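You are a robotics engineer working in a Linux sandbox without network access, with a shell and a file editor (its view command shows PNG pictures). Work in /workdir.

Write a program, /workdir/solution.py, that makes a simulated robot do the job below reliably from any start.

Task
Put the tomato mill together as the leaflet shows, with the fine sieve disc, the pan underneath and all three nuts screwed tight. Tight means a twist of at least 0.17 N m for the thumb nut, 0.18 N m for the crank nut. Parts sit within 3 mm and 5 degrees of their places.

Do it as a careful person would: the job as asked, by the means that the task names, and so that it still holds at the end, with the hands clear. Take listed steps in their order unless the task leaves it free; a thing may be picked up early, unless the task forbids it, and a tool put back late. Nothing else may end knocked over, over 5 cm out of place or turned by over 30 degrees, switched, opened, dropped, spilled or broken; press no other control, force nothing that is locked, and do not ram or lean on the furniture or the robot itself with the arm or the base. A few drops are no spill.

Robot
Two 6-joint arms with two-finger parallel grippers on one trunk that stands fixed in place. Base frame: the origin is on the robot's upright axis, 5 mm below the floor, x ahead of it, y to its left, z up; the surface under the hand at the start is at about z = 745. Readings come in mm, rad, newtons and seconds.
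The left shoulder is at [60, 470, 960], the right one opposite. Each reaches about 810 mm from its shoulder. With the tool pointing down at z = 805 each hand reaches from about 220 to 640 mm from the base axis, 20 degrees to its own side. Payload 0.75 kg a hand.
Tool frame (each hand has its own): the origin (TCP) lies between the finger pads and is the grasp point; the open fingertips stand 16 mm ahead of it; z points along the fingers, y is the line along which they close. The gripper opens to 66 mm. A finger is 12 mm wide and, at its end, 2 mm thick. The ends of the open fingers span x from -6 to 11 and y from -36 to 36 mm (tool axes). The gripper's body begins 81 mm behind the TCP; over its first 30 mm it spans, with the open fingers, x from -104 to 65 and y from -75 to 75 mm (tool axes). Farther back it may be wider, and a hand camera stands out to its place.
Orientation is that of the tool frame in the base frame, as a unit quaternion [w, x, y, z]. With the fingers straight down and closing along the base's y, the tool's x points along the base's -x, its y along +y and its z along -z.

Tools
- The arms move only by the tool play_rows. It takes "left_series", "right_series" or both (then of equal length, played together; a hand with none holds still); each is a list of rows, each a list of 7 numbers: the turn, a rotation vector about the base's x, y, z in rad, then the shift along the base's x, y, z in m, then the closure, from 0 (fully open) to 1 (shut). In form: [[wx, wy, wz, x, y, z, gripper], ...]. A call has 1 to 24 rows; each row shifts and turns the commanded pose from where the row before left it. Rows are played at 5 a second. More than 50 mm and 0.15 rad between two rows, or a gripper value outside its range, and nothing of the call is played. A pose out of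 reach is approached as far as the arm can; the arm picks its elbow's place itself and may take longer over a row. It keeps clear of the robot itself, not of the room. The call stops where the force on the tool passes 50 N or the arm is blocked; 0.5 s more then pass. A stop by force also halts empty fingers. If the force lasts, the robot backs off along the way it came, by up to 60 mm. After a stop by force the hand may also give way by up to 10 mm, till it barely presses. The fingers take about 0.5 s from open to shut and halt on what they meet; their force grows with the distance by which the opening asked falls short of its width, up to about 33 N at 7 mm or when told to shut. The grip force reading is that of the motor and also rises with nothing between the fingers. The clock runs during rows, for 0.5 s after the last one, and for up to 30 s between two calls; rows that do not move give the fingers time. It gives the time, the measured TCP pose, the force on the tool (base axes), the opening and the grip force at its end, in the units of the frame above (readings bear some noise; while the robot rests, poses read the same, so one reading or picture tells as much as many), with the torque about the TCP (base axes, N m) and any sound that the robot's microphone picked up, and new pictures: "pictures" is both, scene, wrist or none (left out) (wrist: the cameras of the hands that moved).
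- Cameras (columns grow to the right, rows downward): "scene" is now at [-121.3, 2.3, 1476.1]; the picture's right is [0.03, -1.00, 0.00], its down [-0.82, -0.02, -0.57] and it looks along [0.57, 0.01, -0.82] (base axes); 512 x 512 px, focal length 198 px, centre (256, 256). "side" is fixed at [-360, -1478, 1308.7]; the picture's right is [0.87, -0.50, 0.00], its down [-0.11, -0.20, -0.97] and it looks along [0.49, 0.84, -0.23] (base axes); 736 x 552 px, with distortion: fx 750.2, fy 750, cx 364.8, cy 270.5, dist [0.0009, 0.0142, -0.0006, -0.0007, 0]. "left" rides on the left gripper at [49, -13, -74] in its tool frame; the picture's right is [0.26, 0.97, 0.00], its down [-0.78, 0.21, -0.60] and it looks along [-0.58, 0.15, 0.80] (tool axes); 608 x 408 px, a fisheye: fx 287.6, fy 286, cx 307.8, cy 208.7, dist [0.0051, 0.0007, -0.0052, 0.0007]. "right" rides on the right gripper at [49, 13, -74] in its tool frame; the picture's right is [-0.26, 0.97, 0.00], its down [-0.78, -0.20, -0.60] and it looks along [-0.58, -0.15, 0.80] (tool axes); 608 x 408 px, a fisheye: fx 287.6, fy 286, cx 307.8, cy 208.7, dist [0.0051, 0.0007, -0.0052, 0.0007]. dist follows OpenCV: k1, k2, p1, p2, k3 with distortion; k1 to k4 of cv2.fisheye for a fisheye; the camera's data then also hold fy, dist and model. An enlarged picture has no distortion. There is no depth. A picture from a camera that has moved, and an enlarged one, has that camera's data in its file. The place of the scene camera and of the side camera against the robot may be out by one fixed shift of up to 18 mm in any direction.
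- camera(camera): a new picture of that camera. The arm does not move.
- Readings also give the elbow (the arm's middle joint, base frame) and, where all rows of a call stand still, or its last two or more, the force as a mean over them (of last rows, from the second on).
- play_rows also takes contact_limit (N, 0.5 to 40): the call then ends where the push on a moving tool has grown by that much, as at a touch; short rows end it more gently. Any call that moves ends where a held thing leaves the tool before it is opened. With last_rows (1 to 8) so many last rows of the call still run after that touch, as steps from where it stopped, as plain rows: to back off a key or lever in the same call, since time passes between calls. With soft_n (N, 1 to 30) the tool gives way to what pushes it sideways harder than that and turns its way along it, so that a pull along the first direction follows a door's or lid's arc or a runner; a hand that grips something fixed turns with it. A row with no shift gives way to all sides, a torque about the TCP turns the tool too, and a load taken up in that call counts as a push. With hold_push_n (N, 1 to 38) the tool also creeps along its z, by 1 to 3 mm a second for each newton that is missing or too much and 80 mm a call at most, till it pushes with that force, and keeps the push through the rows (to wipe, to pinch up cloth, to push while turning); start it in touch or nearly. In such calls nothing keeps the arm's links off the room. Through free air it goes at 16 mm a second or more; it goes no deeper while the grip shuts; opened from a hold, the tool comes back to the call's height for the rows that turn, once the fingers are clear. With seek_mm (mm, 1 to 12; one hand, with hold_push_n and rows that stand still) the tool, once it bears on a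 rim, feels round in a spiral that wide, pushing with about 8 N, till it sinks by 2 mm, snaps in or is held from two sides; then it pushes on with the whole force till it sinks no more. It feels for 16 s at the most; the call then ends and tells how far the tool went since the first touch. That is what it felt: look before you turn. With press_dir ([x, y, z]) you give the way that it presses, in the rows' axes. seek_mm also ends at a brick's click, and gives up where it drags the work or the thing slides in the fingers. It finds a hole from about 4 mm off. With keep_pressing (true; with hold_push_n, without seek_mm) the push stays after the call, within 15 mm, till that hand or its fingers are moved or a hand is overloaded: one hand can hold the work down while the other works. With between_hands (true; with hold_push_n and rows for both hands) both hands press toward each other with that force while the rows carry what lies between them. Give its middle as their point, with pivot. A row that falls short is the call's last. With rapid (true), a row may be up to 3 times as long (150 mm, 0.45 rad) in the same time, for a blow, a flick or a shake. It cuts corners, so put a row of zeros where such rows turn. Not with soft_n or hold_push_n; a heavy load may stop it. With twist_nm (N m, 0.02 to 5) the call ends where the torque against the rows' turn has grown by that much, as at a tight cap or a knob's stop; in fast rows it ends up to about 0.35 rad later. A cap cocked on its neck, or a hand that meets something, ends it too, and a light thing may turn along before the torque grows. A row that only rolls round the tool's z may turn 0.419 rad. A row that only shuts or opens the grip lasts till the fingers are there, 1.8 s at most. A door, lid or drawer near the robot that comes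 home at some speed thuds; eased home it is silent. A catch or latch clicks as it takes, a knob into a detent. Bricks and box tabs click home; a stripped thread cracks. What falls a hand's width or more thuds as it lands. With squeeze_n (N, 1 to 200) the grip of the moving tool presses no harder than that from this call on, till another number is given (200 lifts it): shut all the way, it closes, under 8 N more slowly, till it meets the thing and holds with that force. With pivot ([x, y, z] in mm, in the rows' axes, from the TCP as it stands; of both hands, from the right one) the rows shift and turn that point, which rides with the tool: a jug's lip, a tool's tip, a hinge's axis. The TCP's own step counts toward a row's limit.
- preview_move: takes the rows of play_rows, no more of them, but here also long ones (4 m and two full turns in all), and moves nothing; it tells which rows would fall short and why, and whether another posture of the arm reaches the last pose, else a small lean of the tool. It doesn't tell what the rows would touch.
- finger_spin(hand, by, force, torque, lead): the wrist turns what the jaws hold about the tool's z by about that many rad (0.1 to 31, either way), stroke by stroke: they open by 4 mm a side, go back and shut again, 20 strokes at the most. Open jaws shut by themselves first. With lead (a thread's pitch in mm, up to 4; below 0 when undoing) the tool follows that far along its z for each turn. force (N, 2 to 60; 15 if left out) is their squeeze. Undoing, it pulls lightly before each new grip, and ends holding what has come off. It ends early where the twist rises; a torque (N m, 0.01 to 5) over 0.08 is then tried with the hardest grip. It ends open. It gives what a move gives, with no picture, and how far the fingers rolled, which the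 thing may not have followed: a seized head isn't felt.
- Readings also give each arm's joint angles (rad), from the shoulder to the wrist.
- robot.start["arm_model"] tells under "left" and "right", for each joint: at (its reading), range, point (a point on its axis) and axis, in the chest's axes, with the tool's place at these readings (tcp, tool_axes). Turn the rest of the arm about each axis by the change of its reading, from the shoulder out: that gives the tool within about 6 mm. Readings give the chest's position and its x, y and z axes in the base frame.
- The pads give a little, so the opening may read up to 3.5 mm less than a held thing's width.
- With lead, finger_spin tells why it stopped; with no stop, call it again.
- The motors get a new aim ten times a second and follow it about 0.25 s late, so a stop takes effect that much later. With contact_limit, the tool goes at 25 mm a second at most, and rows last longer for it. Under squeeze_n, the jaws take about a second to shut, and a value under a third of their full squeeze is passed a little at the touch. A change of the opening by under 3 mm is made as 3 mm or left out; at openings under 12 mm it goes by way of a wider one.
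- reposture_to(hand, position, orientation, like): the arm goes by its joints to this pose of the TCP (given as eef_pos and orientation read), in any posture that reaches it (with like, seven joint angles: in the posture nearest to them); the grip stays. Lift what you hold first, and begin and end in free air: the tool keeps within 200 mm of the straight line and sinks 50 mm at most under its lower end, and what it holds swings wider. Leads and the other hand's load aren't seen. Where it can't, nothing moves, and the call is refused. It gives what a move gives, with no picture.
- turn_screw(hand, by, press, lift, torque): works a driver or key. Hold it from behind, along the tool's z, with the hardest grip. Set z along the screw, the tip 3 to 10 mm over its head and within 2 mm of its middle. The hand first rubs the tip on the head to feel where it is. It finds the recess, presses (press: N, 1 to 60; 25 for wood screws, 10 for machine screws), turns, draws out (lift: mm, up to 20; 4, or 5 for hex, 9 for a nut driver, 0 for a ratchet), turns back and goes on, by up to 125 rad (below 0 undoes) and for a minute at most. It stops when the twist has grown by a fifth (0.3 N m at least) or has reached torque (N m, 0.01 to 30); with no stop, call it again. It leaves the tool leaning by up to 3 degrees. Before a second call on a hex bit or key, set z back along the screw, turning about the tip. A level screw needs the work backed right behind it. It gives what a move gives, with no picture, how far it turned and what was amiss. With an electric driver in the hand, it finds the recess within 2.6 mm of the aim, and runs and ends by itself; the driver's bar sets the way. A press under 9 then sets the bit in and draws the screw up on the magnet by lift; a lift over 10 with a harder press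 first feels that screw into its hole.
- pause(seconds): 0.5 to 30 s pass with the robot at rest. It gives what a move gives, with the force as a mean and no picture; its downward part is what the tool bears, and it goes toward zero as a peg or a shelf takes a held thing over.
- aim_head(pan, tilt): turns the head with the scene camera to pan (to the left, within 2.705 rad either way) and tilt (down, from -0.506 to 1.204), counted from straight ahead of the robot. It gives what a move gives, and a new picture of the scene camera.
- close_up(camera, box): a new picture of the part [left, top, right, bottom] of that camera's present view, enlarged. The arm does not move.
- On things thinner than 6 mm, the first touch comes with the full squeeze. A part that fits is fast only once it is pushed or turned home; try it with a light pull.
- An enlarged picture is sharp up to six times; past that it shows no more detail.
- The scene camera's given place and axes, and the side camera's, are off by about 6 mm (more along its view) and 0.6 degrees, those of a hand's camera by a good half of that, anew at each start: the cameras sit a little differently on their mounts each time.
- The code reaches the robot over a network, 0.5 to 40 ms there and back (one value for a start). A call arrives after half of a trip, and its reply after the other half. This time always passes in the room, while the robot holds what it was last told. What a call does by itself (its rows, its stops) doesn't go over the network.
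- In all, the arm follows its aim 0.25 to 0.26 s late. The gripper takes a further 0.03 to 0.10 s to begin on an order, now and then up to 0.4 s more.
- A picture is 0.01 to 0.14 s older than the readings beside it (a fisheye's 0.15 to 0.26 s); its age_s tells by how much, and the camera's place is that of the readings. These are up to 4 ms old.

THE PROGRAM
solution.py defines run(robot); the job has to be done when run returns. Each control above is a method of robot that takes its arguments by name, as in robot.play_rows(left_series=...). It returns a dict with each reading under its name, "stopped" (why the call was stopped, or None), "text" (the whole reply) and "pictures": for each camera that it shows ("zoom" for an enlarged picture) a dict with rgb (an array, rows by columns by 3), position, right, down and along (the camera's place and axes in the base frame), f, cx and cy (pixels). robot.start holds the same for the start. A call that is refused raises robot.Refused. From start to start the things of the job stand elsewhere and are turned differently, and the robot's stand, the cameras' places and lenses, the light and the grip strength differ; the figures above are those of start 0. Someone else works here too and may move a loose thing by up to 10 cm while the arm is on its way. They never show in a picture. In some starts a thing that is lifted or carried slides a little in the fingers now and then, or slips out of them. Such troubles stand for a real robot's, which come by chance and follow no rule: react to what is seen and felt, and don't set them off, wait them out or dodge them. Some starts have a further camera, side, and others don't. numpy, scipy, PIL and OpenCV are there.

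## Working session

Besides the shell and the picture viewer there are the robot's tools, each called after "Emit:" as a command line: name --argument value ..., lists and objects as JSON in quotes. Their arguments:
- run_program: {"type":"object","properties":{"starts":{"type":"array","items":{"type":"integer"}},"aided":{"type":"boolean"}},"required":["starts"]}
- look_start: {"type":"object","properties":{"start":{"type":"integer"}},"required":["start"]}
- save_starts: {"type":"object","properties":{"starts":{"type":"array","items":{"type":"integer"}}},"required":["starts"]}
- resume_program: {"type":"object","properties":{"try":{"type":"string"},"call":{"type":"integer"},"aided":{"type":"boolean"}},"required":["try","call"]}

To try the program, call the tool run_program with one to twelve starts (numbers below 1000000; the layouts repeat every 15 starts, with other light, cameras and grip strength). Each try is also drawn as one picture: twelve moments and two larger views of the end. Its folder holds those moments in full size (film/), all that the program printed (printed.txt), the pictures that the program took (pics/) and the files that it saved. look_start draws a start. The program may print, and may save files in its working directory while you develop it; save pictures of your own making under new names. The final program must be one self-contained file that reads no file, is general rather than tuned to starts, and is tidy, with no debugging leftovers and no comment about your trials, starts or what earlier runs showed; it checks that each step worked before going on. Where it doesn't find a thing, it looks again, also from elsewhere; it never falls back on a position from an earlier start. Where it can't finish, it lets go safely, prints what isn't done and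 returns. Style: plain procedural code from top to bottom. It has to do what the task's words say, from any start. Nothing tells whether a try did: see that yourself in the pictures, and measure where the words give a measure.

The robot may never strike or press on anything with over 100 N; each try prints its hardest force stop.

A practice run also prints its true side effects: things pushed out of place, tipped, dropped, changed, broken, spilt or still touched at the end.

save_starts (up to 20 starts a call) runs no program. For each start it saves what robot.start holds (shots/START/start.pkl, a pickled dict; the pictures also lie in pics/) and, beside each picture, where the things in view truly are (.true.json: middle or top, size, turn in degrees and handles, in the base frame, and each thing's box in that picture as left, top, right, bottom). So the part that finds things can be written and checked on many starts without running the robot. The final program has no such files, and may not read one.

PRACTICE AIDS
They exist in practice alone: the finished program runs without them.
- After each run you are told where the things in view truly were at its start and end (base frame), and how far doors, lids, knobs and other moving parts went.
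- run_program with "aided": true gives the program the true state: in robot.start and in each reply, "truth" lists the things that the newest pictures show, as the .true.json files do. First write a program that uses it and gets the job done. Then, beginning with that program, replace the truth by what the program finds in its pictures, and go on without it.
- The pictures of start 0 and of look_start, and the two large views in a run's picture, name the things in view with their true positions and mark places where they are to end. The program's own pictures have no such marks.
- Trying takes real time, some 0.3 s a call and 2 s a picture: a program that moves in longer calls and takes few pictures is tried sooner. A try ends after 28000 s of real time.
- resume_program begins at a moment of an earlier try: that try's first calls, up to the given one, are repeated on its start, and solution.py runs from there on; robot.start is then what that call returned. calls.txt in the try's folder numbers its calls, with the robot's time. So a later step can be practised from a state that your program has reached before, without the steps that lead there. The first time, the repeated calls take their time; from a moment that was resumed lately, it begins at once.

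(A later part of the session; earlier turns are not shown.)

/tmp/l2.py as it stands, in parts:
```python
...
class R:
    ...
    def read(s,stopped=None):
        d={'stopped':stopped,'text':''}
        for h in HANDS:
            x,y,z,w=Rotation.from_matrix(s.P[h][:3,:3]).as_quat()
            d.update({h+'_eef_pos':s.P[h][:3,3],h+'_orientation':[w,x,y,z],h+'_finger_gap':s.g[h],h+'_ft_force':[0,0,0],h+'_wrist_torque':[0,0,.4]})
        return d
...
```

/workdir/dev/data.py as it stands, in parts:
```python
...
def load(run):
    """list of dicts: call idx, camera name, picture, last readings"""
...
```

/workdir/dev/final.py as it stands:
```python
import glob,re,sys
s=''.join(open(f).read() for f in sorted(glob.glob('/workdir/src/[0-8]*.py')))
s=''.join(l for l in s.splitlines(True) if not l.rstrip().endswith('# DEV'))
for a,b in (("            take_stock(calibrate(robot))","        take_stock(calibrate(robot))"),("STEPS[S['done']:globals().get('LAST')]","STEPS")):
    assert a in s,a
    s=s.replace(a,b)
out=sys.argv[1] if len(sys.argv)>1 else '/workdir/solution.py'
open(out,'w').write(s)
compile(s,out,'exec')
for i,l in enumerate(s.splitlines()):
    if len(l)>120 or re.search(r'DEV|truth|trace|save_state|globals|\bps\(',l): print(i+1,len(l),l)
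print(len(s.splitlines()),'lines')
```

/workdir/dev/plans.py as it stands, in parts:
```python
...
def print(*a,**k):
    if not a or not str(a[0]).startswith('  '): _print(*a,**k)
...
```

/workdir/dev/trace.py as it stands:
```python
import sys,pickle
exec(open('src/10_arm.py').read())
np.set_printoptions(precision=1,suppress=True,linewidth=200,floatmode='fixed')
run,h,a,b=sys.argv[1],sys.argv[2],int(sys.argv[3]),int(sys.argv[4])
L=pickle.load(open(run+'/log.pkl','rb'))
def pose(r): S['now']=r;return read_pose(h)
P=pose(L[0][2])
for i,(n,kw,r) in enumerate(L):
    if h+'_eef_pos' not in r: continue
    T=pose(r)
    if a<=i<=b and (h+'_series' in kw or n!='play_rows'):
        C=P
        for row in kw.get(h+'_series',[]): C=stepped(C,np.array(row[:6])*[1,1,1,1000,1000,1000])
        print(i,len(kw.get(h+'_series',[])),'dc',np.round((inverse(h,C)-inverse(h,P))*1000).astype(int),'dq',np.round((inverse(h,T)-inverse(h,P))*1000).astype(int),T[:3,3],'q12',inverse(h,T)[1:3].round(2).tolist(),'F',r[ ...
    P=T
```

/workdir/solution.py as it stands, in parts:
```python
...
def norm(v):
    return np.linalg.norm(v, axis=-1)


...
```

```bash
cd /workdir && python3 dev/trace.py runs/042_start45 right 308 318; python3 - <<'E'
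import pickle
L=pickle.load(open('runs/042_start45/log.pkl','rb'))
for i in (312,313,314):
    n,kw,r=L[i]
    print(i,n,len(kw.get('right_series',[])),r['text'][:500])
E
```

```text
312 play_rows 0 time_s: 474.8
left_eef_pos: [287.8, -34.8, 882.6]
left_orientation: [0.032, 0.539, 0.841, 0.002]
left_ft_force: [-2.2, 3.1, -2.3]
left_wrist_torque: [-0.15, -0.21, -0.05]
left_finger_gap: 49.6
left_gripper_force: 0.0
left_joint angles: [1.161, 0.756, 0.0, 1.002, -0.04, 1.335, 0.028]
left_elbow: [159.0, 242.0, 1138.0]
right_eef_pos: [298.9, -479.2, 1060.0]
right_orientation: [-0.006, -0.005, 1.0, 0.008]
right_ft_force: [6.3, 0.1, 2.4]
right_wrist_torque: [0.11, -0.18, -0.03]
right_finger_gap: 43.
313 play_rows 0 time_s: 476.4
left_eef_pos: [287.9, -34.6, 882.0]
left_orientation: [0.032, 0.54, 0.841, 0.002]
left_ft_force: [3.5, -9.4, 1.2]
left_mean force: [4.11, -9.39, 1.45]
left_wrist_torque: [0.3, 0.06, 0.04]
left_finger_gap: 61.5
left_gripper_force: 0.0
left_joint angles: [1.161, 0.756, 0.0, 1.005, -0.04, 1.332, 0.028]
left_elbow: [159.0, 242.0, 1138.0]
right_eef_pos: [298.9, -479.2, 1060.0]
right_orientation: [-0.006, -0.005, 1.0, 0.008]
right_ft_force: [7.1, 0.9, 1.4]
right_mean force: [6.39, -0.15,
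314 play_rows 0 time_s: 478.4
left_eef_pos: [286.8, -31.1, 922.0]
left_orientation: [0.032, 0.538, 0.842, 0.003]
left_ft_force: [2.1, -5.1, -5.4]
left_wrist_torque: [-0.2, -0.17, -0.04]
left_finger_gap: 61.5
left_gripper_force: 0.1
left_joint angles: [1.161, 0.712, 0.0, 0.948, -0.042, 1.433, 0.028]
left_elbow: [156.0, 249.0, 1147.8]
right_eef_pos: [298.9, -479.2, 1060.0]
right_orientation: [-0.006, -0.005, 1.0, 0.008]
right_ft_force: [7.0, -0.5, 2.0]
right_wrist_torque: [0.12, -0.2, -0.01]
right_finger_gap: 43.
```

View /workdir/runs/042_start45/film.png

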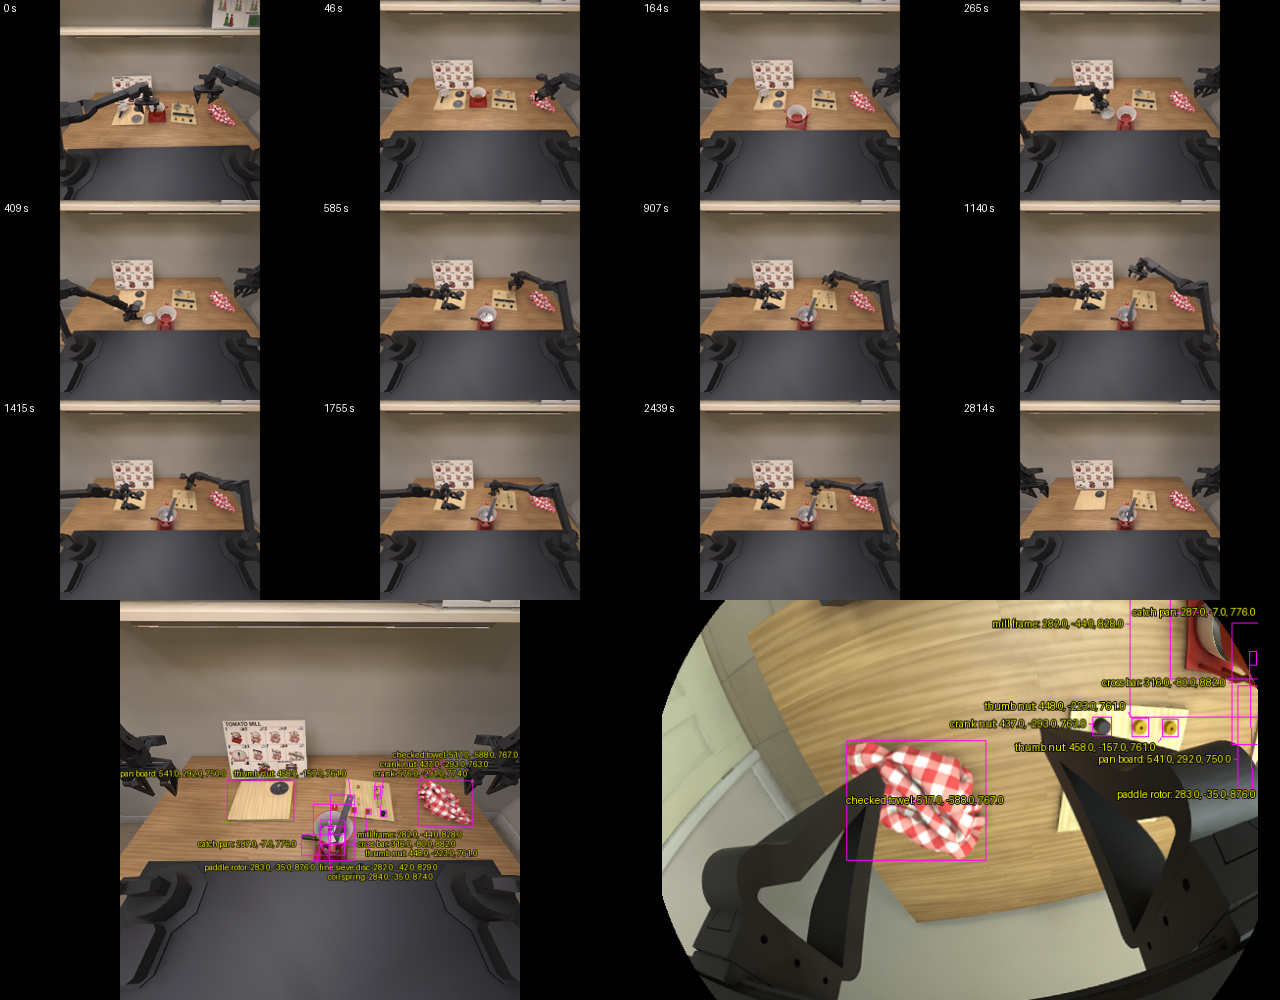

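```bash
cd /workdir && python3 - <<'E'
import pickle,glob
for run in sorted(glob.glob('runs/04[12]_start*'))+sorted(glob.glob('runs/037_start*'))+sorted(glob.glob('runs/031_start*')):
    try: L=pickle.load(open(run+'/log.pkl','rb'))
    except Exception as e: print(run,e); continue
    for i,(n,kw,r) in enumerate(L):
        if r.get('stopped') and 'left the tool' in r['stopped']:
            h='right' if 'right hand' in r['stopped'] else 'left'
            # find grip time
            j=i
            while j>0 and not (L[j][1].get('squeeze_n') and h+'_series' in L[j][1]): j-=1
            print(run,i,h,r['stopped'][:18],'rows',len(kw[h+'_series']),'gap before',L[i-1][2].get(h+'_finger_gap'),'pos',r[h+'_eef_pos'],'grip at',L[j][2][h+'_eef_pos'],'dt',round(r['time_s']-L[j][2]['time_s'],1))
E
```

```text
runs/041_start33 612 right stopped in row 23  rows 23 gap before 23.2 pos [188.3, -37.6, 910.0] grip at [190.8, -44.6, 908.1] dt 13.9
runs/041_start35 170 left stopped in row 9 ( rows 19 gap before 2.4 pos [503.3, 208.9, 878.8] grip at [602.1, 305.3, 789.0] dt 6.3
runs/041_start35 559 right stopped in row 3 ( rows 7 gap before 10.9 pos [505.5, -295.4, 951.3] grip at [508.7, -297.8, 814.8] dt 3.7
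runs/041_start37 968 right stopped in row 11  rows 11 gap before 19.2 pos [608.6, -134.4, 827.6] grip at [606.9, -135.6, 775.8] dt 3.0
runs/042_start42 536 right stopped in row 6 ( rows 10 gap before 25.2 pos [508.0, -193.4, 901.6] grip at [509.9, -191.6, 778.4] dt 4.3
runs/042_start42 778 right stopped in row 1 ( rows 1 gap before 12.0 pos [186.8, -7.0, 921.9] grip at [191.5, -8.0, 922.0] dt 3.1
runs/042_start45 479 right stopped in row 17  rows 20 gap before 24.1 pos [301.1, -55.5, 971.3] grip at [506.6, -240.8, 773.6] dt 8.9
runs/042_start49 590 right stopped in row 13  rows 24 gap before 22.9 pos [209.7, -49.7, 914.1] grip at [195.4, -42.7, 915.4] dt 7.1
runs/042_start49 728 right stopped in row 8 ( rows 8 gap before 22.1 pos [449.3, -180.7, 812.1] grip at [449.0, -179.7, 765.9] dt 2.5
runs/042_start50 273 left stopped in row 7 ( rows 9 gap before 16.8 pos [497.5, 141.3, 804.6] grip at [497.0, 142.1, 772.5] dt 2.3
runs/042_start50 501 right stopped in row 1 ( rows 5 gap before 16.5 pos [450.1, -318.0, 822.1] grip at [451.5, -318.3, 771.4] dt 2.9
runs/042_start50 1014 right stopped in row 5 ( rows 10 gap before 19.8 pos [548.1, -381.5, 879.7] grip at [550.3, -379.2, 764.8] dt 4.2
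runs/042_start57 1049 right stopped in row 21  rows 23 gap before 24.6 pos [284.7, -50.4, 940.9] grip at [293.4, -59.3, 941.1] dt 18.2
runs/037_start26 683 right stopped in row 5 ( rows 8 gap before 22.7 pos [413.9, -244.0, 798.9] grip at [413.3, -244.3, 769.6] dt 1.9
runs/037_start31 100 right stopped in row 16  rows 20 gap before None pos [188.1, -36.8, 893.7] grip at [364.4, 3.2, 893.0] dt 21.7
runs/031_start6 120 right stopped in row 22  rows 24 gap before 24.6 pos [316.9, -126.2, 884.9] grip at [340.7, -14.4, 883.7] dt 5.3
```

```bash
cd /workdir && python3 dev/final.py && wc -l solution.py && grep -c DEV solution.py; python3 -c "import ast;ast.parse(open('solution.py').read())" && tail -45 solution.py
```

```text
1755 lines
1755 solution.py
0
    ('pan', fit_pan),
    ('fine sieve disc', lambda: fit_part('disc', 'left', lambda: on_mill(75.3), 14)),
    ('rotor', lambda: fit_part('rotor', 'right', lambda: on_part('disc', 3.6), 26)),
    ('spring', lambda: fit_part('spring', 'right', lambda: on_part('rotor', 75, -41), 78)),
    ('cross bar', lambda: fit_part('bar', 'right', lambda: on_mill(145.7), 42)),
    ('first thumb nut', lambda: fit_nut('thumb nut', lambda: on_mill(164.4, -STUD), lambda: on_mill(153.2, -STUD))),
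    ('second thumb nut', lambda: fit_nut('thumb nut', lambda: on_mill(164.4, STUD), lambda: on_mill(153.2, STUD))),
    ('crank', lambda: fit_part('crank', 'right', crank_seat, 31)),
    ('knob to the front', turn_crank),
    ('crank nut', lambda: fit_nut('crank nut', lambda: on_part('crank', 6, 15.5), lambda: on_part('crank', 6, 5.5))),
)


def persist(step):
    """Tries a step several times, drawing back and looking afresh after each failure."""
    for S['attempt'] in range(10):
        try:
            if S['attempt']:
                if S['attempt'] % 2 == 0 or any(map(has_slid, HANDS)):
                    clear_away()
                park('right')
                park('left')
                find_mill()
            fetch_mill()
            return step()
        except Trouble as trouble:
            print('Trying again, as %s.' % trouble)
    raise Trouble('a step failed again and again')


def run(robot):
    S.update(scale=1.02, missed=0, stops=0, done=0, loose={}, tried={}, fitted={}, held={}, holding={}, width={})
    S.update({'taken from': {}, 'let go': []})
    try:
        take_stock(calibrate(robot))
        for _, step in STEPS:
            persist(step)
            S['done'] += 1
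    except Trouble as trouble:
        print('Giving up, as %s. Not done: %s.' % (trouble, ', '.join(name for name, _ in STEPS[S['done']:])))
    for _ in range(3):
        try:
            return clear_away()
        except Trouble as trouble:
            print('While clearing away, %s.' % trouble)
```

Emit:
run_program --starts '[53,54,55,56,59,60,61,62,63,64,65,66]'

```text
start 53: the program ran to its end; ended at 1624 s after 1305 calls; force stops 0; side effects: none; picture: runs/043_start53/film.png
truly, at the start (base frame, mm): mill frame middle [509.0, -12.0, 819.0], turned -96.0 degrees; catch pan middle [573.0, 339.0, 768.0], turned -92.0 degrees; fine sieve disc middle [488.0, 203.0, 754.0], turned -92.0 degrees; paddle rotor middle [602.0, -211.0, 800.0], turned -93.0 degrees; coil spring middle [618.0, -348.0, 761.0], turned -93.0 degrees; cross bar middle [496.0, -258.0, 758.0], turned -93.0 degrees; crank middle [571.0, -307.0, 764.0], turned -93.0 degrees; thumb nut middle [438.0, -182.0, 751.0], turned -93.0 degrees; thumb nut middle [434.0, -250.0, 751.0], turned -93.0 degrees; crank nut middle [429.0, -323.0, 752.0], turned -93.0 degrees; crank board middle [530.0, -260.0, 748.0], turned -93.0 degrees; pan board middle [557.0, 270.0, 740.0], turned -92.0 degrees; coarse sieve disc middle [622.0, 198.0, 756.0], turned -92.0 degrees
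truly, at the end (base frame, mm): mill frame middle [279.0, -56.0, 819.0], turned 177.0 degrees; catch pan middle [282.0, -18.0, 766.0], turned 176.0 degrees; fine sieve disc middle [279.0, -56.0, 821.0], turned -122.0 degrees; paddle rotor middle [279.0, -56.0, 868.0], turned 173.0 degrees; coil spring middle [280.0, -57.0, 866.0], turned -176.0 degrees; cross bar middle [279.0, -56.0, 888.0], turned 177.0 degrees; crank middle [281.0, -27.0, 916.0], turned 175.0 degrees; thumb nut middle [190.0, -51.0, 899.0], turned -130.0 degrees; thumb nut middle [368.0, -61.0, 899.0], turned -166.0 degrees; crank nut middle [279.0, -56.0, 917.0], turned -111.0 degrees; checked towel middle [491.0, -607.0, 757.0], its own corners [[463.0, -598.0, 735.0], [587.0, -555.0, 735.0], [594.0, -645.0, 735.0], [345.0, -702.0, 736.0]], 23% lying open; crank board middle [532.0, -264.0, 748.0], turned -92.0 degrees
Trying again, as the pan does not sit in its place.
Trying again, as the disc is not where it was expected.

start 54: the program ran to its end; ended at 1468 s after 1157 calls; force stops 0; side effects: none; picture: runs/043_start54/film.png
truly, at the start (base frame, mm): mill frame middle [526.0, 62.0, 822.0], turned -93.0 degrees; catch pan middle [550.0, 414.0, 770.0], turned -88.0 degrees; fine sieve disc middle [468.0, 259.0, 757.0], turned -88.0 degrees; paddle rotor middle [609.0, -138.0, 803.0], turned -88.0 degrees; coil spring middle [636.0, -272.0, 765.0], turned -88.0 degrees; cross bar middle [509.0, -193.0, 761.0], turned -88.0 degrees; crank middle [587.0, -234.0, 767.0], turned -88.0 degrees; thumb nut middle [445.0, -123.0, 755.0], turned -88.0 degrees; thumb nut middle [447.0, -190.0, 755.0], turned -88.0 degrees; crank nut middle [449.0, -262.0,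 756.0], turned -88.0 degrees; checked towel middle [535.0, -542.0, 760.0], its own corners [[506.0, -536.0, 739.0], [627.0, -483.0, 739.0], [640.0, -573.0, 739.0], [396.0, -648.0, 739.0]], 23% lying open
truly, at the end (base frame, mm): mill frame middle [279.0, -57.0, 822.0], turned 175.0 degrees; catch pan middle [281.0, -20.0, 769.0], turned 176.0 degrees; fine sieve disc middle [279.0, -57.0, 823.0], turned -136.0 degrees; paddle rotor middle [279.0, -56.0, 870.0], turned 166.0 degrees; coil spring middle [279.0, -57.0, 869.0], turned -165.0 degrees; cross bar middle [279.0, -56.0, 890.0], turned 175.0 degrees; crank middle [284.0, -27.0, 918.0], turned 170.0 degrees; thumb nut middle [191.0, -48.0, 901.0], turned -47.0 degrees; thumb nut middle [367.0, -65.0, 901.0], turned -82.0 degrees; crank nut middle [279.0, -56.0, 918.0], turned -21.0 degrees; checked towel middle [535.0, -542.0, 760.0], its own corners [[506.0, -536.0, 739.0], [627.0, -483.0, 739.0], [640.0, -573.0, 739.0], [396.0, -648.0, 739.0]], 23% lying open; pan board middle [537.0, 337.0, 743.0], turned -88.0 degrees

start 55: the program ran to its end; ended at 1646 s after 1312 calls; force stops 0; side effects: none; picture: runs/043_start55/film.png
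truly, at the start (base frame, mm): mill frame middle [547.0, 6.0, 824.0], turned -88.0 degrees; catch pan middle [589.0, 349.0, 772.0], turned -92.0 degrees; fine sieve disc middle [504.0, 203.0, 759.0], turned -92.0 degrees; paddle rotor middle [639.0, -221.0, 805.0], turned -93.0 degrees; coil spring middle [657.0, -356.0, 767.0], turned -93.0 degrees; cross bar middle [537.0, -269.0, 763.0], turned -93.0 degrees; crank middle [611.0, -315.0, 769.0], turned -93.0 degrees; thumb nut middle [478.0, -194.0, 757.0], turned -93.0 degrees; thumb nut middle [475.0, -261.0, 757.0], turned -93.0 degrees; crank nut middle [471.0, -332.0, 758.0], turned -93.0 degrees; crank board middle [570.0, -270.0, 754.0], turned -93.0 degrees; checked towel middle [510.0, -602.0, 763.0], its own corners [[482.0, -594.0, 741.0], [606.0, -550.0, 741.0], [613.0, -640.0, 741.0], [364.0, -698.0, 742.0]], 23% lying open; coarse sieve disc middle [638.0, 199.0, 761.0], turned -92.0 degrees; pan board middle [572.0, 275.0, 745.0], turned -92.0 degrees
truly, at the end (base frame, mm): mill frame middle [294.0, -44.0, 824.0], turned 167.0 degrees; catch pan middle [303.0, -9.0, 771.0], turned 167.0 degrees; fine sieve disc middle [294.0, -45.0, 825.0], turned -128.0 degrees; paddle rotor middle [294.0, -44.0, 871.0], turned 160.0 degrees; coil spring middle [294.0, -44.0, 870.0], turned 167.0 degrees; cross bar middle [294.0, -44.0, 891.0], turned 167.0 degrees; crank middle [301.0, -16.0, 919.0], turned 165.0 degrees; thumb nut middle [209.0, -25.0, 902.0], turned -179.0 degrees; thumb nut middle [380.0, -64.0, 902.0], turned 174.0 degrees; crank nut middle [294.0, -44.0, 920.0], turned -155.0 degrees; checked towel middle [510.0, -602.0, 763.0], its own corners [[482.0, -594.0, 741.0], [606.0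, -550.0, 741.0], [613.0, -640.0, 741.0], [364.0, -698.0, 742.0]], 23% lying open
Trying again, as the pan is not where it was expected.
Trying again, as the pan does not sit in its place.

start 56: the program ran to its end; ended at 1538 s after 1168 calls; force stops 1, the hardest at 50 N; side effects: none; picture: runs/043_start56/film.png
truly, at the start (base frame, mm): mill frame middle [589.0, -2.0, 825.0], turned -93.0 degrees; catch pan middle [594.0, 345.0, 774.0], turned -92.0 degrees; fine sieve disc middle [508.0, 196.0, 761.0], turned -92.0 degrees; paddle rotor middle [580.0, -213.0, 806.0], turned -97.0 degrees; coil spring middle [589.0, -348.0, 768.0], turned -97.0 degrees; cross bar middle [474.0, -253.0, 765.0], turned -97.0 degrees; crank middle [545.0, -305.0, 771.0], turned -97.0 degrees; thumb nut middle [421.0, -175.0, 758.0], turned -97.0 degrees; thumb nut middle [413.0, -242.0, 758.0], turned -97.0 degrees; crank nut middle [405.0, -313.0, 760.0], turned -97.0 degrees; crank board middle [508.0, -257.0, 755.0], turned -97.0 degrees; pan board middle [577.0, 269.0, 747.0], turned -92.0 degrees; coarse sieve disc middle [641.0, 190.0, 763.0], turned -92.0 degrees
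truly, at the end (base frame, mm): mill frame middle [285.0, -42.0, 825.0], turned 171.0 degrees; catch pan middle [291.0, -6.0, 773.0], turned 171.0 degrees; fine sieve disc middle [285.0, -43.0, 826.0], turned -132.0 degrees; paddle rotor middle [284.0, -43.0, 873.0], turned 167.0 degrees; coil spring middle [285.0, -43.0, 871.0], turned 178.0 degrees; cross bar middle [285.0, -43.0, 893.0], turned 171.0 degrees; crank middle [291.0, -15.0, 920.0], turned 168.0 degrees; thumb nut middle [198.0, -29.0, 903.0], turned 127.0 degrees; thumb nut middle [372.0, -56.0, 903.0], turned 113.0 degrees; crank nut middle [285.0, -43.0, 921.0], turned 152.0 degrees; checked towel middle [510.0, -608.0, 764.0], its own corners [[482.0, -599.0, 743.0], [606.0, -556.0, 743.0], [612.0, -646.0, 743.0], [363.0, -703.0, 743.0]], 23% lying open; crank board middle [509.0, -259.0, 755.0], turned -97.0 degrees
Trying again, as the left arm stopped: stopped in row 21 (left hand): the force on the tool passed its limit at 50 N (the readings are from after the stop); the commanded pose is now the measured one.
Trying again, as the pan does not sit in its place.

start 59: the program ran to its end; ended at 1479 s after 1198 calls; force stops 0; side effects: none; picture: runs/043_start59/film.png
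truly, at the start (base frame, mm): mill frame middle [527.0, 67.0, 817.0], turned -95.0 degrees; catch pan middle [565.0, 418.0, 767.0], turned -87.0 degrees; fine sieve disc middle [491.0, 269.0, 754.0], turned -87.0 degrees; paddle rotor middle [644.0, -141.0, 798.0], turned -88.0 degrees; coil spring middle [671.0, -272.0, 761.0], turned -88.0 degrees; cross bar middle [546.0, -196.0, 758.0], turned -88.0 degrees; crank middle [622.0, -236.0, 764.0], turned -88.0 degrees; thumb nut middle [483.0, -127.0, 751.0], turned -88.0 degrees; thumb nut middle [485.0, -193.0, 751.0], turned -88.0 degrees; crank nut middle [487.0, -263.0, 753.0], turned -88.0 degrees; crank board middle [579.0, -195.0, 749.0], turned -88.0 degrees; pan board middle [555.0, 345.0, 740.0], turned -87.0 degrees
truly, at the end (base frame, mm): mill frame middle [291.0, -50.0, 817.0], turned 169.0 degrees; catch pan middle [299.0, -14.0, 766.0], turned 168.0 degrees; fine sieve disc middle [290.0, -51.0, 819.0], turned -125.0 degrees; paddle rotor middle [290.0, -50.0, 864.0], turned 164.0 degrees; coil spring middle [289.0, -51.0, 863.0], turned 171.0 degrees; cross bar middle [291.0, -50.0, 884.0], turned 169.0 degrees; crank middle [296.0, -22.0, 911.0], turned 169.0 degrees; thumb nut middle [206.0, -33.0, 894.0], turned -102.0 degrees; thumb nut middle [375.0, -67.0, 894.0], turned -114.0 degrees; crank nut middle [290.0, -50.0, 912.0], turned -68.0 degrees; checked towel middle [573.0, -535.0, 757.0], its own corners [[544.0, -529.0, 736.0], [663.0, -474.0, 736.0], [679.0, -563.0, 736.0], [436.0, -643.0, 736.0]], 23% lying open; pan board middle [555.0, 345.0, 740.0], turned -87.0 degrees

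start 60: the program ran to its end; ended at 1742 s after 1384 calls; force stops 0; side effects: none; picture: runs/043_start60/film.png
truly, at the start (base frame, mm): mill frame middle [499.0, 21.0, 828.0], turned -89.0 degrees; catch pan middle [554.0, 367.0, 778.0], turned -89.0 degrees; fine sieve disc middle [475.0, 216.0, 765.0], turned -89.0 degrees; paddle rotor middle [616.0, -200.0, 809.0], turned -99.0 degrees; coil spring middle [619.0, -335.0, 771.0], turned -99.0 degrees; cross bar middle [510.0, -236.0, 768.0], turned -99.0 degrees; crank middle [578.0, -290.0, 774.0], turned -99.0 degrees; thumb nut middle [460.0, -156.0, 761.0], turned -99.0 degrees; thumb nut middle [449.0, -222.0, 761.0], turned -99.0 degrees; crank nut middle [438.0, -292.0, 763.0], turned -99.0 degrees; crank board middle [542.0, -241.0, 758.0], turned -99.0 degrees; pan board middle [541.0, 292.0, 750.0], turned -89.0 degrees; coarse sieve disc middle [610.0, 218.0, 766.0], turned -89.0 degrees
truly, at the end (base frame, mm): mill frame middle [282.0, -62.0, 828.0], turned 175.0 degrees; catch pan middle [285.0, -24.0, 776.0], turned 175.0 degrees; fine sieve disc middle [282.0, -62.0, 829.0], turned -128.0 degrees; paddle rotor middle [282.0, -62.0, 875.0], turned 172.0 degrees; coil spring middle [283.0, -62.0, 874.0], turned -179.0 degrees; cross bar middle [283.0, -62.0, 895.0], turned 175.0 degrees; crank middle [285.0, -33.0, 923.0], turned 175.0 degrees; thumb nut middle [195.0, -54.0, 906.0], turned 153.0 degrees; thumb nut middle [369.0, -70.0, 906.0], turned 155.0 degrees; crank nut middle [282.0, -62.0, 923.0], turned -148.0 degrees; checked towel middle [517.0, -588.0, 767.0], its own corners [[489.0, -580.0, 746.0], [610.0, -531.0, 746.0], [622.0, -621.0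, 746.0], [375.0, -690.0, 746.0]], 23% lying open; pan board middle [541.0, 292.0, 750.0], turned -89.0 degrees
Trying again, as the pan does not sit in its place.
Trying again, as the disc is not where it was expected.
Trying again, as the left arm stopped: stopped in row 6 (left hand): the held thing left the tool; the commanded pose is now the measured one.

start 61: the program ran to its end; ended at 1757 s after 1384 calls; force stops 0; side effects: none; picture: runs/043_start61/film.png
truly, at the start (base frame, mm): mill frame middle [609.0, 85.0, 830.0], turned -84.0 degrees; catch pan middle [565.0, 436.0, 778.0], turned -86.0 degrees; fine sieve disc middle [487.0, 281.0, 765.0], turned -86.0 degrees; paddle rotor middle [621.0, -135.0, 811.0], turned -95.0 degrees; coil spring middle [633.0, -271.0, 773.0], turned -95.0 degrees; cross bar middle [516.0, -178.0, 770.0], turned -95.0 degrees; crank middle [588.0, -228.0, 775.0], turned -95.0 degrees; thumb nut middle [461.0, -101.0, 763.0], turned -95.0 degrees; thumb nut middle [455.0, -168.0, 763.0], turned -95.0 degrees; crank nut middle [448.0, -240.0, 764.0], turned -95.0 degrees; crank board middle [550.0, -182.0, 760.0], turned -95.0 degrees
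truly, at the end (base frame, mm): mill frame middle [288.0, -39.0, 830.0], turned 167.0 degrees; catch pan middle [296.0, -2.0, 777.0], turned 167.0 degrees; fine sieve disc middle [287.0, -40.0, 832.0], turned -123.0 degrees; paddle rotor middle [287.0, -39.0, 878.0], turned 72.0 degrees; coil spring middle [287.0, -40.0, 877.0], turned 119.0 degrees; cross bar middle [288.0, -39.0, 898.0], turned 167.0 degrees; crank middle [295.0, -11.0, 926.0], turned 165.0 degrees; thumb nut middle [374.0, -58.0, 909.0], turned 160.0 degrees; thumb nut middle [202.0, -19.0, 909.0], turned 178.0 degrees; crank nut middle [287.0, -39.0, 927.0], turned -162.0 degrees; checked towel middle [578.0, -519.0, 769.0], its own corners [[549.0, -513.0, 747.0], [668.0, -457.0, 747.0], [684.0, -547.0, 747.0], [442.0, -629.0, 748.0]], 23% lying open; pan board middle [554.0, 360.0, 751.0], turned -86.0 degrees
Trying again, as the pan does not sit in its place.
Trying again, as the right arm stopped: stopped in row 8 (right hand): the held thing left the tool; the commanded pose is now the measured one.

start 62: the program ran to its end; ended at 1606 s after 1314 calls; force stops 0; side effects: none; picture: runs/043_start62/film.png
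truly, at the start (base frame, mm): mill frame middle [585.0, 72.0, 816.0], turned -92.0 degrees; catch pan middle [546.0, 432.0, 766.0], turned -86.0 degrees; fine sieve disc middle [469.0, 276.0, 753.0], turned -86.0 degrees; paddle rotor middle [627.0, -131.0, 798.0], turned -81.0 degrees; coil spring middle [672.0, -258.0, 760.0], turned -81.0 degrees; cross bar middle [538.0, -198.0, 757.0], turned -81.0 degrees; crank middle [619.0, -228.0, 763.0], turned -81.0 degrees; thumb nut middle [466.0, -138.0, 750.0], turned -81.0 degrees; thumb nut middle [476.0, -204.0, 750.0], turned -81.0 degrees; crank nut middle [488.0, -274.0, 752.0], turned -81.0 degrees; crank board middle [571.0, -193.0, 747.0], turned -81.0 degrees; pan board middle [535.0, 356.0, 739.0], turned -86.0 degrees; coarse sieve disc middle [613.0, 285.0, 755.0], turned -86.0 degrees
truly, at the end (base frame, mm): mill frame middle [289.0, -58.0, 816.0], turned 171.0 degrees; catch pan middle [293.0, -20.0, 765.0], turned 171.0 degrees; fine sieve disc middle [288.0, -58.0, 818.0], turned -134.0 degrees; paddle rotor middle [288.0, -57.0, 864.0], turned 164.0 degrees; coil spring middle [289.0, -58.0, 862.0], turned 175.0 degrees; cross bar middle [289.0, -58.0, 884.0], turned 171.0 degrees; crank middle [294.0, -29.0, 911.0], turned 169.0 degrees; thumb nut middle [203.0, -45.0, 894.0], turned -128.0 degrees; thumb nut middle [375.0, -71.0, 894.0], turned -135.0 degrees; crank nut middle [288.0, -57.0, 911.0], turned -94.0 degrees; checked towel middle [558.0, -524.0, 756.0], its own corners [[529.0, -518.0, 735.0], [648.0, -462.0, 735.0], [664.0, -551.0, 735.0], [421.0, -633.0, 735.0]], 23% lying open; pan board middle [535.0, 356.0, 739.0], turned -86.0 degrees

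start 63: the program ran to its end; ended at 1514 s after 1237 calls; force stops 0; side effects: none; picture: runs/043_start63/film.png
truly, at the start (base frame, mm): mill frame middle [519.0, 34.0, 818.0], turned -90.0 degrees; catch pan middle [561.0, 381.0, 766.0], turned -90.0 degrees; fine sieve disc middle [475.0, 242.0, 753.0], turned -90.0 degrees; paddle rotor middle [567.0, -179.0, 799.0], turned -89.0 degrees; coil spring middle [593.0, -313.0, 761.0], turned -89.0 degrees; cross bar middle [467.0, -233.0, 758.0], turned -89.0 degrees; crank middle [544.0, -276.0, 763.0], turned -89.0 degrees; thumb nut middle [404.0, -162.0, 751.0], turned -89.0 degrees; thumb nut middle [405.0, -229.0, 751.0], turned -89.0 degrees; crank nut middle [406.0, -301.0, 752.0], turned -89.0 degrees; crank board middle [501.0, -233.0, 748.0], turned -89.0 degrees; coarse sieve disc middle [618.0, 241.0, 755.0], turned -90.0 degrees; pan board middle [546.0, 311.0, 739.0], turned -90.0 degrees
truly, at the end (base frame, mm): mill frame middle [281.0, -52.0, 818.0], turned 179.0 degrees; catch pan middle [283.0, -15.0, 765.0], turned 179.0 degrees; fine sieve disc middle [281.0, -53.0, 819.0], turned -127.0 degrees; paddle rotor middle [281.0, -52.0, 866.0], turned 173.0 degrees; coil spring middle [282.0, -51.0, 865.0], turned -178.0 degrees; cross bar middle [282.0, -52.0, 886.0], turned 178.0 degrees; crank middle [284.0, -21.0, 913.0], turned 176.0 degrees; thumb nut middle [193.0, -50.0, 897.0], turned -39.0 degrees; thumb nut middle [370.0, -55.0, 897.0], turned 20.0 degrees; crank nut middle [282.0, -50.0, 915.0], turned 44.0 degrees; checked towel middle [509.0, -568.0, 757.0], its own corners [[481.0, -560.0, 736.0], [603.0, -513.0, 736.0], [613.0, -602.0, 736.0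], [366.0, -668.0, 736.0]], 23% lying open; pan board middle [546.0, 311.0, 739.0], turned -90.0 degrees
Trying again, as the pan does not sit in its place.

start 64: the program ran to its end; ended at 1678 s after 1312 calls; force stops 0; side effects: none; picture: runs/043_start64/film.png
truly, at the start (base frame, mm): mill frame middle [618.0, 81.0, 823.0], turned -104.0 degrees; catch pan middle [629.0, 422.0, 772.0], turned -96.0 degrees; fine sieve disc middle [538.0, 290.0, 759.0], turned -96.0 degrees; paddle rotor middle [613.0, -138.0, 804.0], turned -91.0 degrees; coil spring middle [634.0, -271.0, 766.0], turned -91.0 degrees; cross bar middle [512.0, -189.0, 763.0], turned -91.0 degrees; crank middle [587.0, -233.0, 769.0], turned -91.0 degrees; thumb nut middle [452.0, -117.0, 756.0], turned -91.0 degrees; thumb nut middle [451.0, -183.0, 756.0], turned -91.0 degrees; crank nut middle [449.0, -254.0, 758.0], turned -91.0 degrees; crank board middle [545.0, -189.0, 753.0], turned -91.0 degrees; pan board middle [609.0, 354.0, 745.0], turned -96.0 degrees; coarse sieve disc middle [666.0, 276.0, 760.0], turned -96.0 degrees
truly, at the end (base frame, mm): mill frame middle [289.0, -51.0, 823.0], turned 170.0 degrees; catch pan middle [296.0, -15.0, 771.0], turned 170.0 degrees; fine sieve disc middle [289.0, -52.0, 824.0], turned -135.0 degrees; paddle rotor middle [290.0, -52.0, 870.0], turned 165.0 degrees; coil spring middle [289.0, -52.0, 869.0], turned -171.0 degrees; cross bar middle [290.0, -51.0, 890.0], turned 170.0 degrees; crank middle [296.0, -23.0, 917.0], turned 168.0 degrees; thumb nut middle [203.0, -36.0, 900.0], turned 163.0 degrees; thumb nut middle [375.0, -66.0, 900.0], turned 170.0 degrees; crank nut middle [290.0, -51.0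, 918.0], turned -172.0 degrees; checked towel middle [484.0, -517.0, 762.0], its own corners [[456.0, -507.0, 741.0], [583.0, -472.0, 741.0], [584.0, -562.0, 741.0], [331.0, -602.0, 741.0]], 23% lying open
Trying again, as the thumb nut is not where it was expected.
Trying again, as the right arm stopped: stopped in row 7 (right hand): the held thing left the tool; the commanded pose is now the measured one.

start 65: the program ran to its end; ended at 1949 s after 1598 calls; force stops 0; side effects: none; picture: runs/043_start65/film.png
truly, at the start (base frame, mm): mill frame middle [523.0, -68.0, 823.0], turned -98.0 degrees; catch pan middle [605.0, 281.0, 770.0], turned -99.0 degrees; fine sieve disc middle [496.0, 143.0, 756.0], turned -99.0 degrees; paddle rotor middle [564.0, -278.0, 804.0], turned -101.0 degrees; coil spring middle [563.0, -419.0, 765.0], turned -101.0 degrees; cross bar middle [452.0, -312.0, 761.0], turned -101.0 degrees; crank middle [521.0, -370.0, 767.0], turned -101.0 degrees; thumb nut middle [403.0, -227.0, 754.0], turned -101.0 degrees; thumb nut middle [390.0, -295.0, 754.0], turned -101.0 degrees; crank nut middle [376.0, -368.0, 756.0], turned -101.0 degrees; crank board middle [486.0, -318.0, 751.0], turned -101.0 degrees; checked towel middle [416.0, -657.0, 759.0], its own corners [[389.0, -645.0, 738.0], [517.0, -616.0, 738.0], [513.0, -706.0, 738.0], [259.0, -735.0, 738.0]], 23% lying open
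truly, at the end (base frame, mm): mill frame middle [309.0, -31.0, 823.0], turned 176.0 degrees; catch pan middle [311.0, 9.0, 769.0], turned 176.0 degrees; fine sieve disc middle [309.0, -31.0, 825.0], turned -129.0 degrees; paddle rotor middle [309.0, -31.0, 873.0], turned 170.0 degrees; coil spring middle [309.0, -31.0, 872.0], turned 178.0 degrees; cross bar middle [309.0, -31.0, 894.0], turned 176.0 degrees; crank middle [313.0, -1.0, 923.0], turned 173.0 degrees; thumb nut middle [400.0, -37.0, 905.0], turned -14.0 degrees; thumb nut middle [218.0, -25.0, 905.0], turned 18.0 degrees; crank nut middle [309.0, -31.0, 923.0], turned 5.0 degrees; checked towel middle [416.0, -657.0, 759.0], its own corners [[389.0, -645.0, 738.0], [517.0, -616.0, 738.0], [513.0, -706.0, 738.0], [259.0, -735.0, 738.0]], 23% lying open; crank board middle [485.0, -316.0, 751.0], turned -101.0 degrees
Trying again, as the left arm stopped: stopped in row 16 (left hand): the held thing left the tool; the commanded pose is now the measured one.
Trying again, as the left arm stopped: stopped in row 19 (left hand): the held thing left the tool; the commanded pose is now the measured one.
Trying again, as the pan is not where it was expected.
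Trying again, as the right arm stopped: stopped in row 1 (right hand): the held thing left the tool; the commanded pose is now the measured one.
Trying again, as the thumb nut is not where it was expected.

start 66: the program ran to its end; ended at 1484 s after 1213 calls; force stops 0; side effects: none; picture: runs/043_start66/film.png
truly, at the start (base frame, mm): mill frame middle [572.0, 63.0, 821.0], turned -85.0 degrees; catch pan middle [559.0, 423.0, 770.0], turned -86.0 degrees; fine sieve disc middle [488.0, 265.0, 757.0], turned -86.0 degrees; paddle rotor middle [624.0, -128.0, 802.0], turned -79.0 degrees; coil spring middle [674.0, -254.0, 764.0], turned -79.0 degrees; cross bar middle [536.0, -199.0, 761.0], turned -79.0 degrees; crank middle [619.0, -226.0, 767.0], turned -79.0 degrees; thumb nut middle [461.0, -142.0, 754.0], turned -79.0 degrees; thumb nut middle [474.0, -207.0, 754.0], turned -79.0 degrees; crank nut middle [489.0, -277.0, 756.0], turned -79.0 degrees; crank board middle [569.0, -193.0, 751.0], turned -79.0 degrees
truly, at the end (base frame, mm): mill frame middle [285.0, -58.0, 821.0], turned 176.0 degrees; catch pan middle [288.0, -21.0, 769.0], turned 176.0 degrees; fine sieve disc middle [284.0, -59.0, 822.0], turned -125.0 degrees; paddle rotor middle [284.0, -58.0, 868.0], turned 170.0 degrees; coil spring middle [284.0, -57.0, 867.0], turned -160.0 degrees; cross bar middle [285.0, -57.0, 888.0], turned 176.0 degrees; crank middle [288.0, -29.0, 916.0], turned 172.0 degrees; thumb nut middle [197.0, -52.0, 899.0], turned -59.0 degrees; thumb nut middle [372.0, -64.0, 899.0], turned -68.0 degrees; crank nut middle [285.0, -58.0, 917.0], turned -35.0 degrees; checked towel middle [579.0, -534.0, 760.0], its own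 corners [[550.0, -528.0, 739.0], [668.0, -471.0, 739.0], [685.0, -560.0, 739.0], [443.0, -644.0, 739.0]], 23% lying open; pan board middle [550.0, 346.0, 743.0], turned -86.0 degrees
Trying again, as the pan does not sit in its place.
```

```bash
cd /workdir && cp solution.py /tmp/final_v42.py && ls runs/043_start65 && cat runs/043_start65/printed.txt | head; cat > /tmp/e43.py <<'E'
import numpy as np
R={53:[(279,-56,819,177),(282,-18,766,176),(279,-56,821),(279,-56,868,173),(280,-57,866),(279,-56,888,177),(281,-27,916,175),(190,-51,899),(368,-61,899),(279,-56,917)],
54:[(279,-57,822,175),(281,-20,769,176),(279,-57,823),(279,-56,870,166),(279,-57,869),(279,-56,890,175),(284,-27,918,170),(191,-48,901),(367,-65,901),(279,-56,918)],
55:[(294,-44,824,167),(303,-9,771,167),(294,-45,825),(294,-44,871,160),(294,-44,870),(294,-44,891,167),(301,-16,919,165),(209,-25,902),(380,-64,902),(294,-44,920)],
56:[(285,-42,825,171),(291,-6,773,171),(285,-43,826),(284,-43,873,167),(285,-43,871),(285,-43,893,171),(291,-15,920,168),(198,-29,903),(372,-56,903),(285,-43,921)],
59:[(291,-50,817,169),(299,-14,766,168),(290,-51,819),(290,-50,864,164),(289,-51,863),(291,-50,884,169),(296,-22,911,169),(206,-33,894),(375,-67,894),(290,-50,912)],
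60:[(282,-62,828,175),(285,-24,776,175),(282,-62,829),(282,-62,875,172),(283,-62,874),(283,-62,895,175),(285,-33,923,175),(195,-54,906),(369,-70,906),(282,-62,923)],
61:[(288,-39,830,167),(296,-2,777,167),(287,-40,832),(287,-39,878,72),(287,-40,877),(288,-39,898,167),(295,-11,926,165),(374,-58,909),(202,-19,909),(287,-39,927)],
62:[(289,-58,816,171),(293,-20,765,171),(288,-58,818),(288,-57,864,164),(289,-58,862),(289,-58,884,171),(294,-29,911,169),(203,-45,894),(375,-71,894),(288,-57,911)],
63:[(281,-52,818,179),(283,-15,765,179),(281,-53,819),(281,-52,866,173),(282,-51,865),(282,-52,886,178),(284,-21,913,176),(193,-50,897),(370,-55,897),(282,-50,915)],
64:[(289,-51,823,170),(296,-15,771,170),(289,-52,824),(290,-52,870,165),(289,-52,869),(290,-51,890,170),(296,-23,917,168),(203,-36,900),(375,-66,900),(290,-51,918)],
65:[(309,-31,823,176),(311,9,769,176),(309,-31,825),(309,-31,873,170),(309,-31,872),(309,-31,894,176),(313,-1,923,173),(400,-37,905),(218,-25,905),(309,-31,923)],
66:[(285,-58,821,176),(288,-21,769,176),(284,-59,822),(284,-58,868,170),(284,-57,867),(285,-57,888,176),(288,-29,916,172),(197,-52,899),(372,-64,899),(285,-58,917)]}
for s,r in R.items():
    m=np.array(r[0][:3]);a=np.radians(r[0][3]-180);M=np.array([[np.cos(a),np.sin(a),0],[-np.sin(a),np.cos(a),0],[0,0,1]])
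    sc=np.linalg.norm(np.subtract(r[7],r[8]))/176
    print(s,'%.3f'%sc,*[str(np.round(M@(np.array(p[:3])-m)).astype(int).tolist()+([p[3]-r[0][3]] if len(p)>3 else [])).replace(' ','') for p in r[1:]],'crank-rotor',(r[6][3]-r[3][3])%90)
E
python3 /tmp/e43.py; ls shots/0 | head; python3 -c "
import json,glob
f=glob.glob('shots/0/**/*scene.true.json',recursive=True)[0]; print(open(f).read()[:900])"
```

```text
calls.txt
film
film.png
pics
printed.txt
solution.py
Trying again, as the left arm stopped: stopped in row 16 (left hand): the held thing left the tool; the commanded pose is now the measured one.
Trying again, as the left arm stopped: stopped in row 19 (left hand): the held thing left the tool; the commanded pose is now the measured one.
Trying again, as the pan is not where it was expected.
Trying again, as the right arm stopped: stopped in row 1 (right hand): the held thing left the tool; the commanded pose is now the measured one.
Trying again, as the thumb nut is not where it was expected.
53 1.013 [1,38,-53,-1] [0,0,2] [0,0,49,-4] [1,-1,47] [0,0,69,0] [0,29,97,-2] [-89,0,80] [89,0,80] [0,0,98] crank-rotor 2
54 1.005 [-1,37,-53,1] [0,0,1] [0,1,48,-9] [0,0,47] [0,1,68,0] [2,30,96,-5] [-88,1,79] [88,0,79] [0,1,96] crank-rotor 4
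55 0.997 [1,36,-53,0] [0,-1,1] [0,0,47,-7] [0,0,46] [0,0,67,0] [1,29,95,-2] [-87,-1,78] [88,0,78] [0,0,96] crank-rotor 5
56 1.000 [0,36,-52,0] [0,-1,1] [-1,-1,48,-4] [0,-1,46] [0,-1,68,0] [2,28,95,-3] [-88,-1,78] [88,0,78] [0,-1,96] crank-rotor 1
59 0.979 [1,37,-51,-1] [-1,-1,2] [-1,0,47,-5] [-2,-1,46] [0,0,67,0] [0,28,94,0] [-87,0,77] [86,-1,77] [-1,0,95] crank-rotor 5
60 0.993 [0,38,-52,0] [0,0,1] [0,0,47,-3] [1,0,46] [1,0,67,0] [0,29,95,0] [-87,0,78] [87,0,78] [0,0,95] crank-rotor 3
61 1.002 [-1,38,-53,0] [-1,-1,2] [-1,0,48,-95] [-1,-1,47] [0,0,68,0] [1,29,96,-2] [88,1,79] [-88,0,79] [-1,0,97] crank-rotor 3
62 0.988 [-2,38,-51,0] [-1,0,2] [-1,1,48,-7] [0,0,46] [0,0,68,0] [0,29,95,-2] [-87,-1,78] [87,1,78] [-1,1,95] crank-rotor 5
63 1.006 [1,37,-53,0] [0,-1,1] [0,0,48,-6] [1,1,47] [1,0,68,-1] [2,31,95,-3] [-88,0,79] [89,-1,79] [1,2,97] crank-rotor 3
64 0.992 [1,37,-52,0] [0,-1,1] [1,-1,47,-5] [0,-1,46] [1,0,67,0] [2,29,94,-2] [-87,0,77] [87,0,77] [1,0,95] crank-rotor 3
65 1.036 [-1,40,-54,0] [0,0,2] [0,0,50,-6] [0,0,49] [0,0,71,0] [2,30,100,-3] [91,0,82] [-91,0,82] [0,0,100] crank-rotor 3
66 0.997 [0,37,-52,0] [-1,-1,1] [-1,0,47,-6] [-1,1,46] [0,1,67,0] [1,29,95,-4] [-88,0,78] [87,0,78] [0,0,96] crank-rotor 2
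pics
start.pkl
{"time_s": 0.0, "things": [{"name": "mill frame", "centre": [499.0, 21.0, 828.0], "size": [201.0, 152.0, 165.0], "yaw": -89.0, "tilt": 0, "foot_top_z": [745.0, 910.0], "box": [232, 210, 280, 248]}, {"name": "catch pan", "centre": [554.0, 367.0, 778.0], "size": [104.0, 179.0, 44.0], "yaw": -89.0, "tilt": 0, "foot_top_z": [756.0, 800.0], "box": [175, 206, 198, 235]}, {"name": "fine sieve disc", "centre": [475.0, 216.0, 765.0], "size": [102.0, 102.0, 18.0], "yaw": -89.0, "tilt": 0, "foot_top_z": [756.0, 774.0], "box": [204, 230, 225, 247]}, {"name": "paddle rotor", "centre": [616.0, -200.0, 809.0], "size": [93.0, 92.0, 100.0], "yaw": -99.0, "tilt": 0, "foot_top_z": [759.0, 859.0], "box": [292, 208, 310, 221]}, {"name": "coil spring", "centre": [619.0, -335.0, 771.0], "size": [18.0, 18.0, 33.0], "yaw": -99.0, "tilt": 0, "foot_top_z": [755.0, 788.0]}, {"name": "cross bar", "centre": [510.0, -
```

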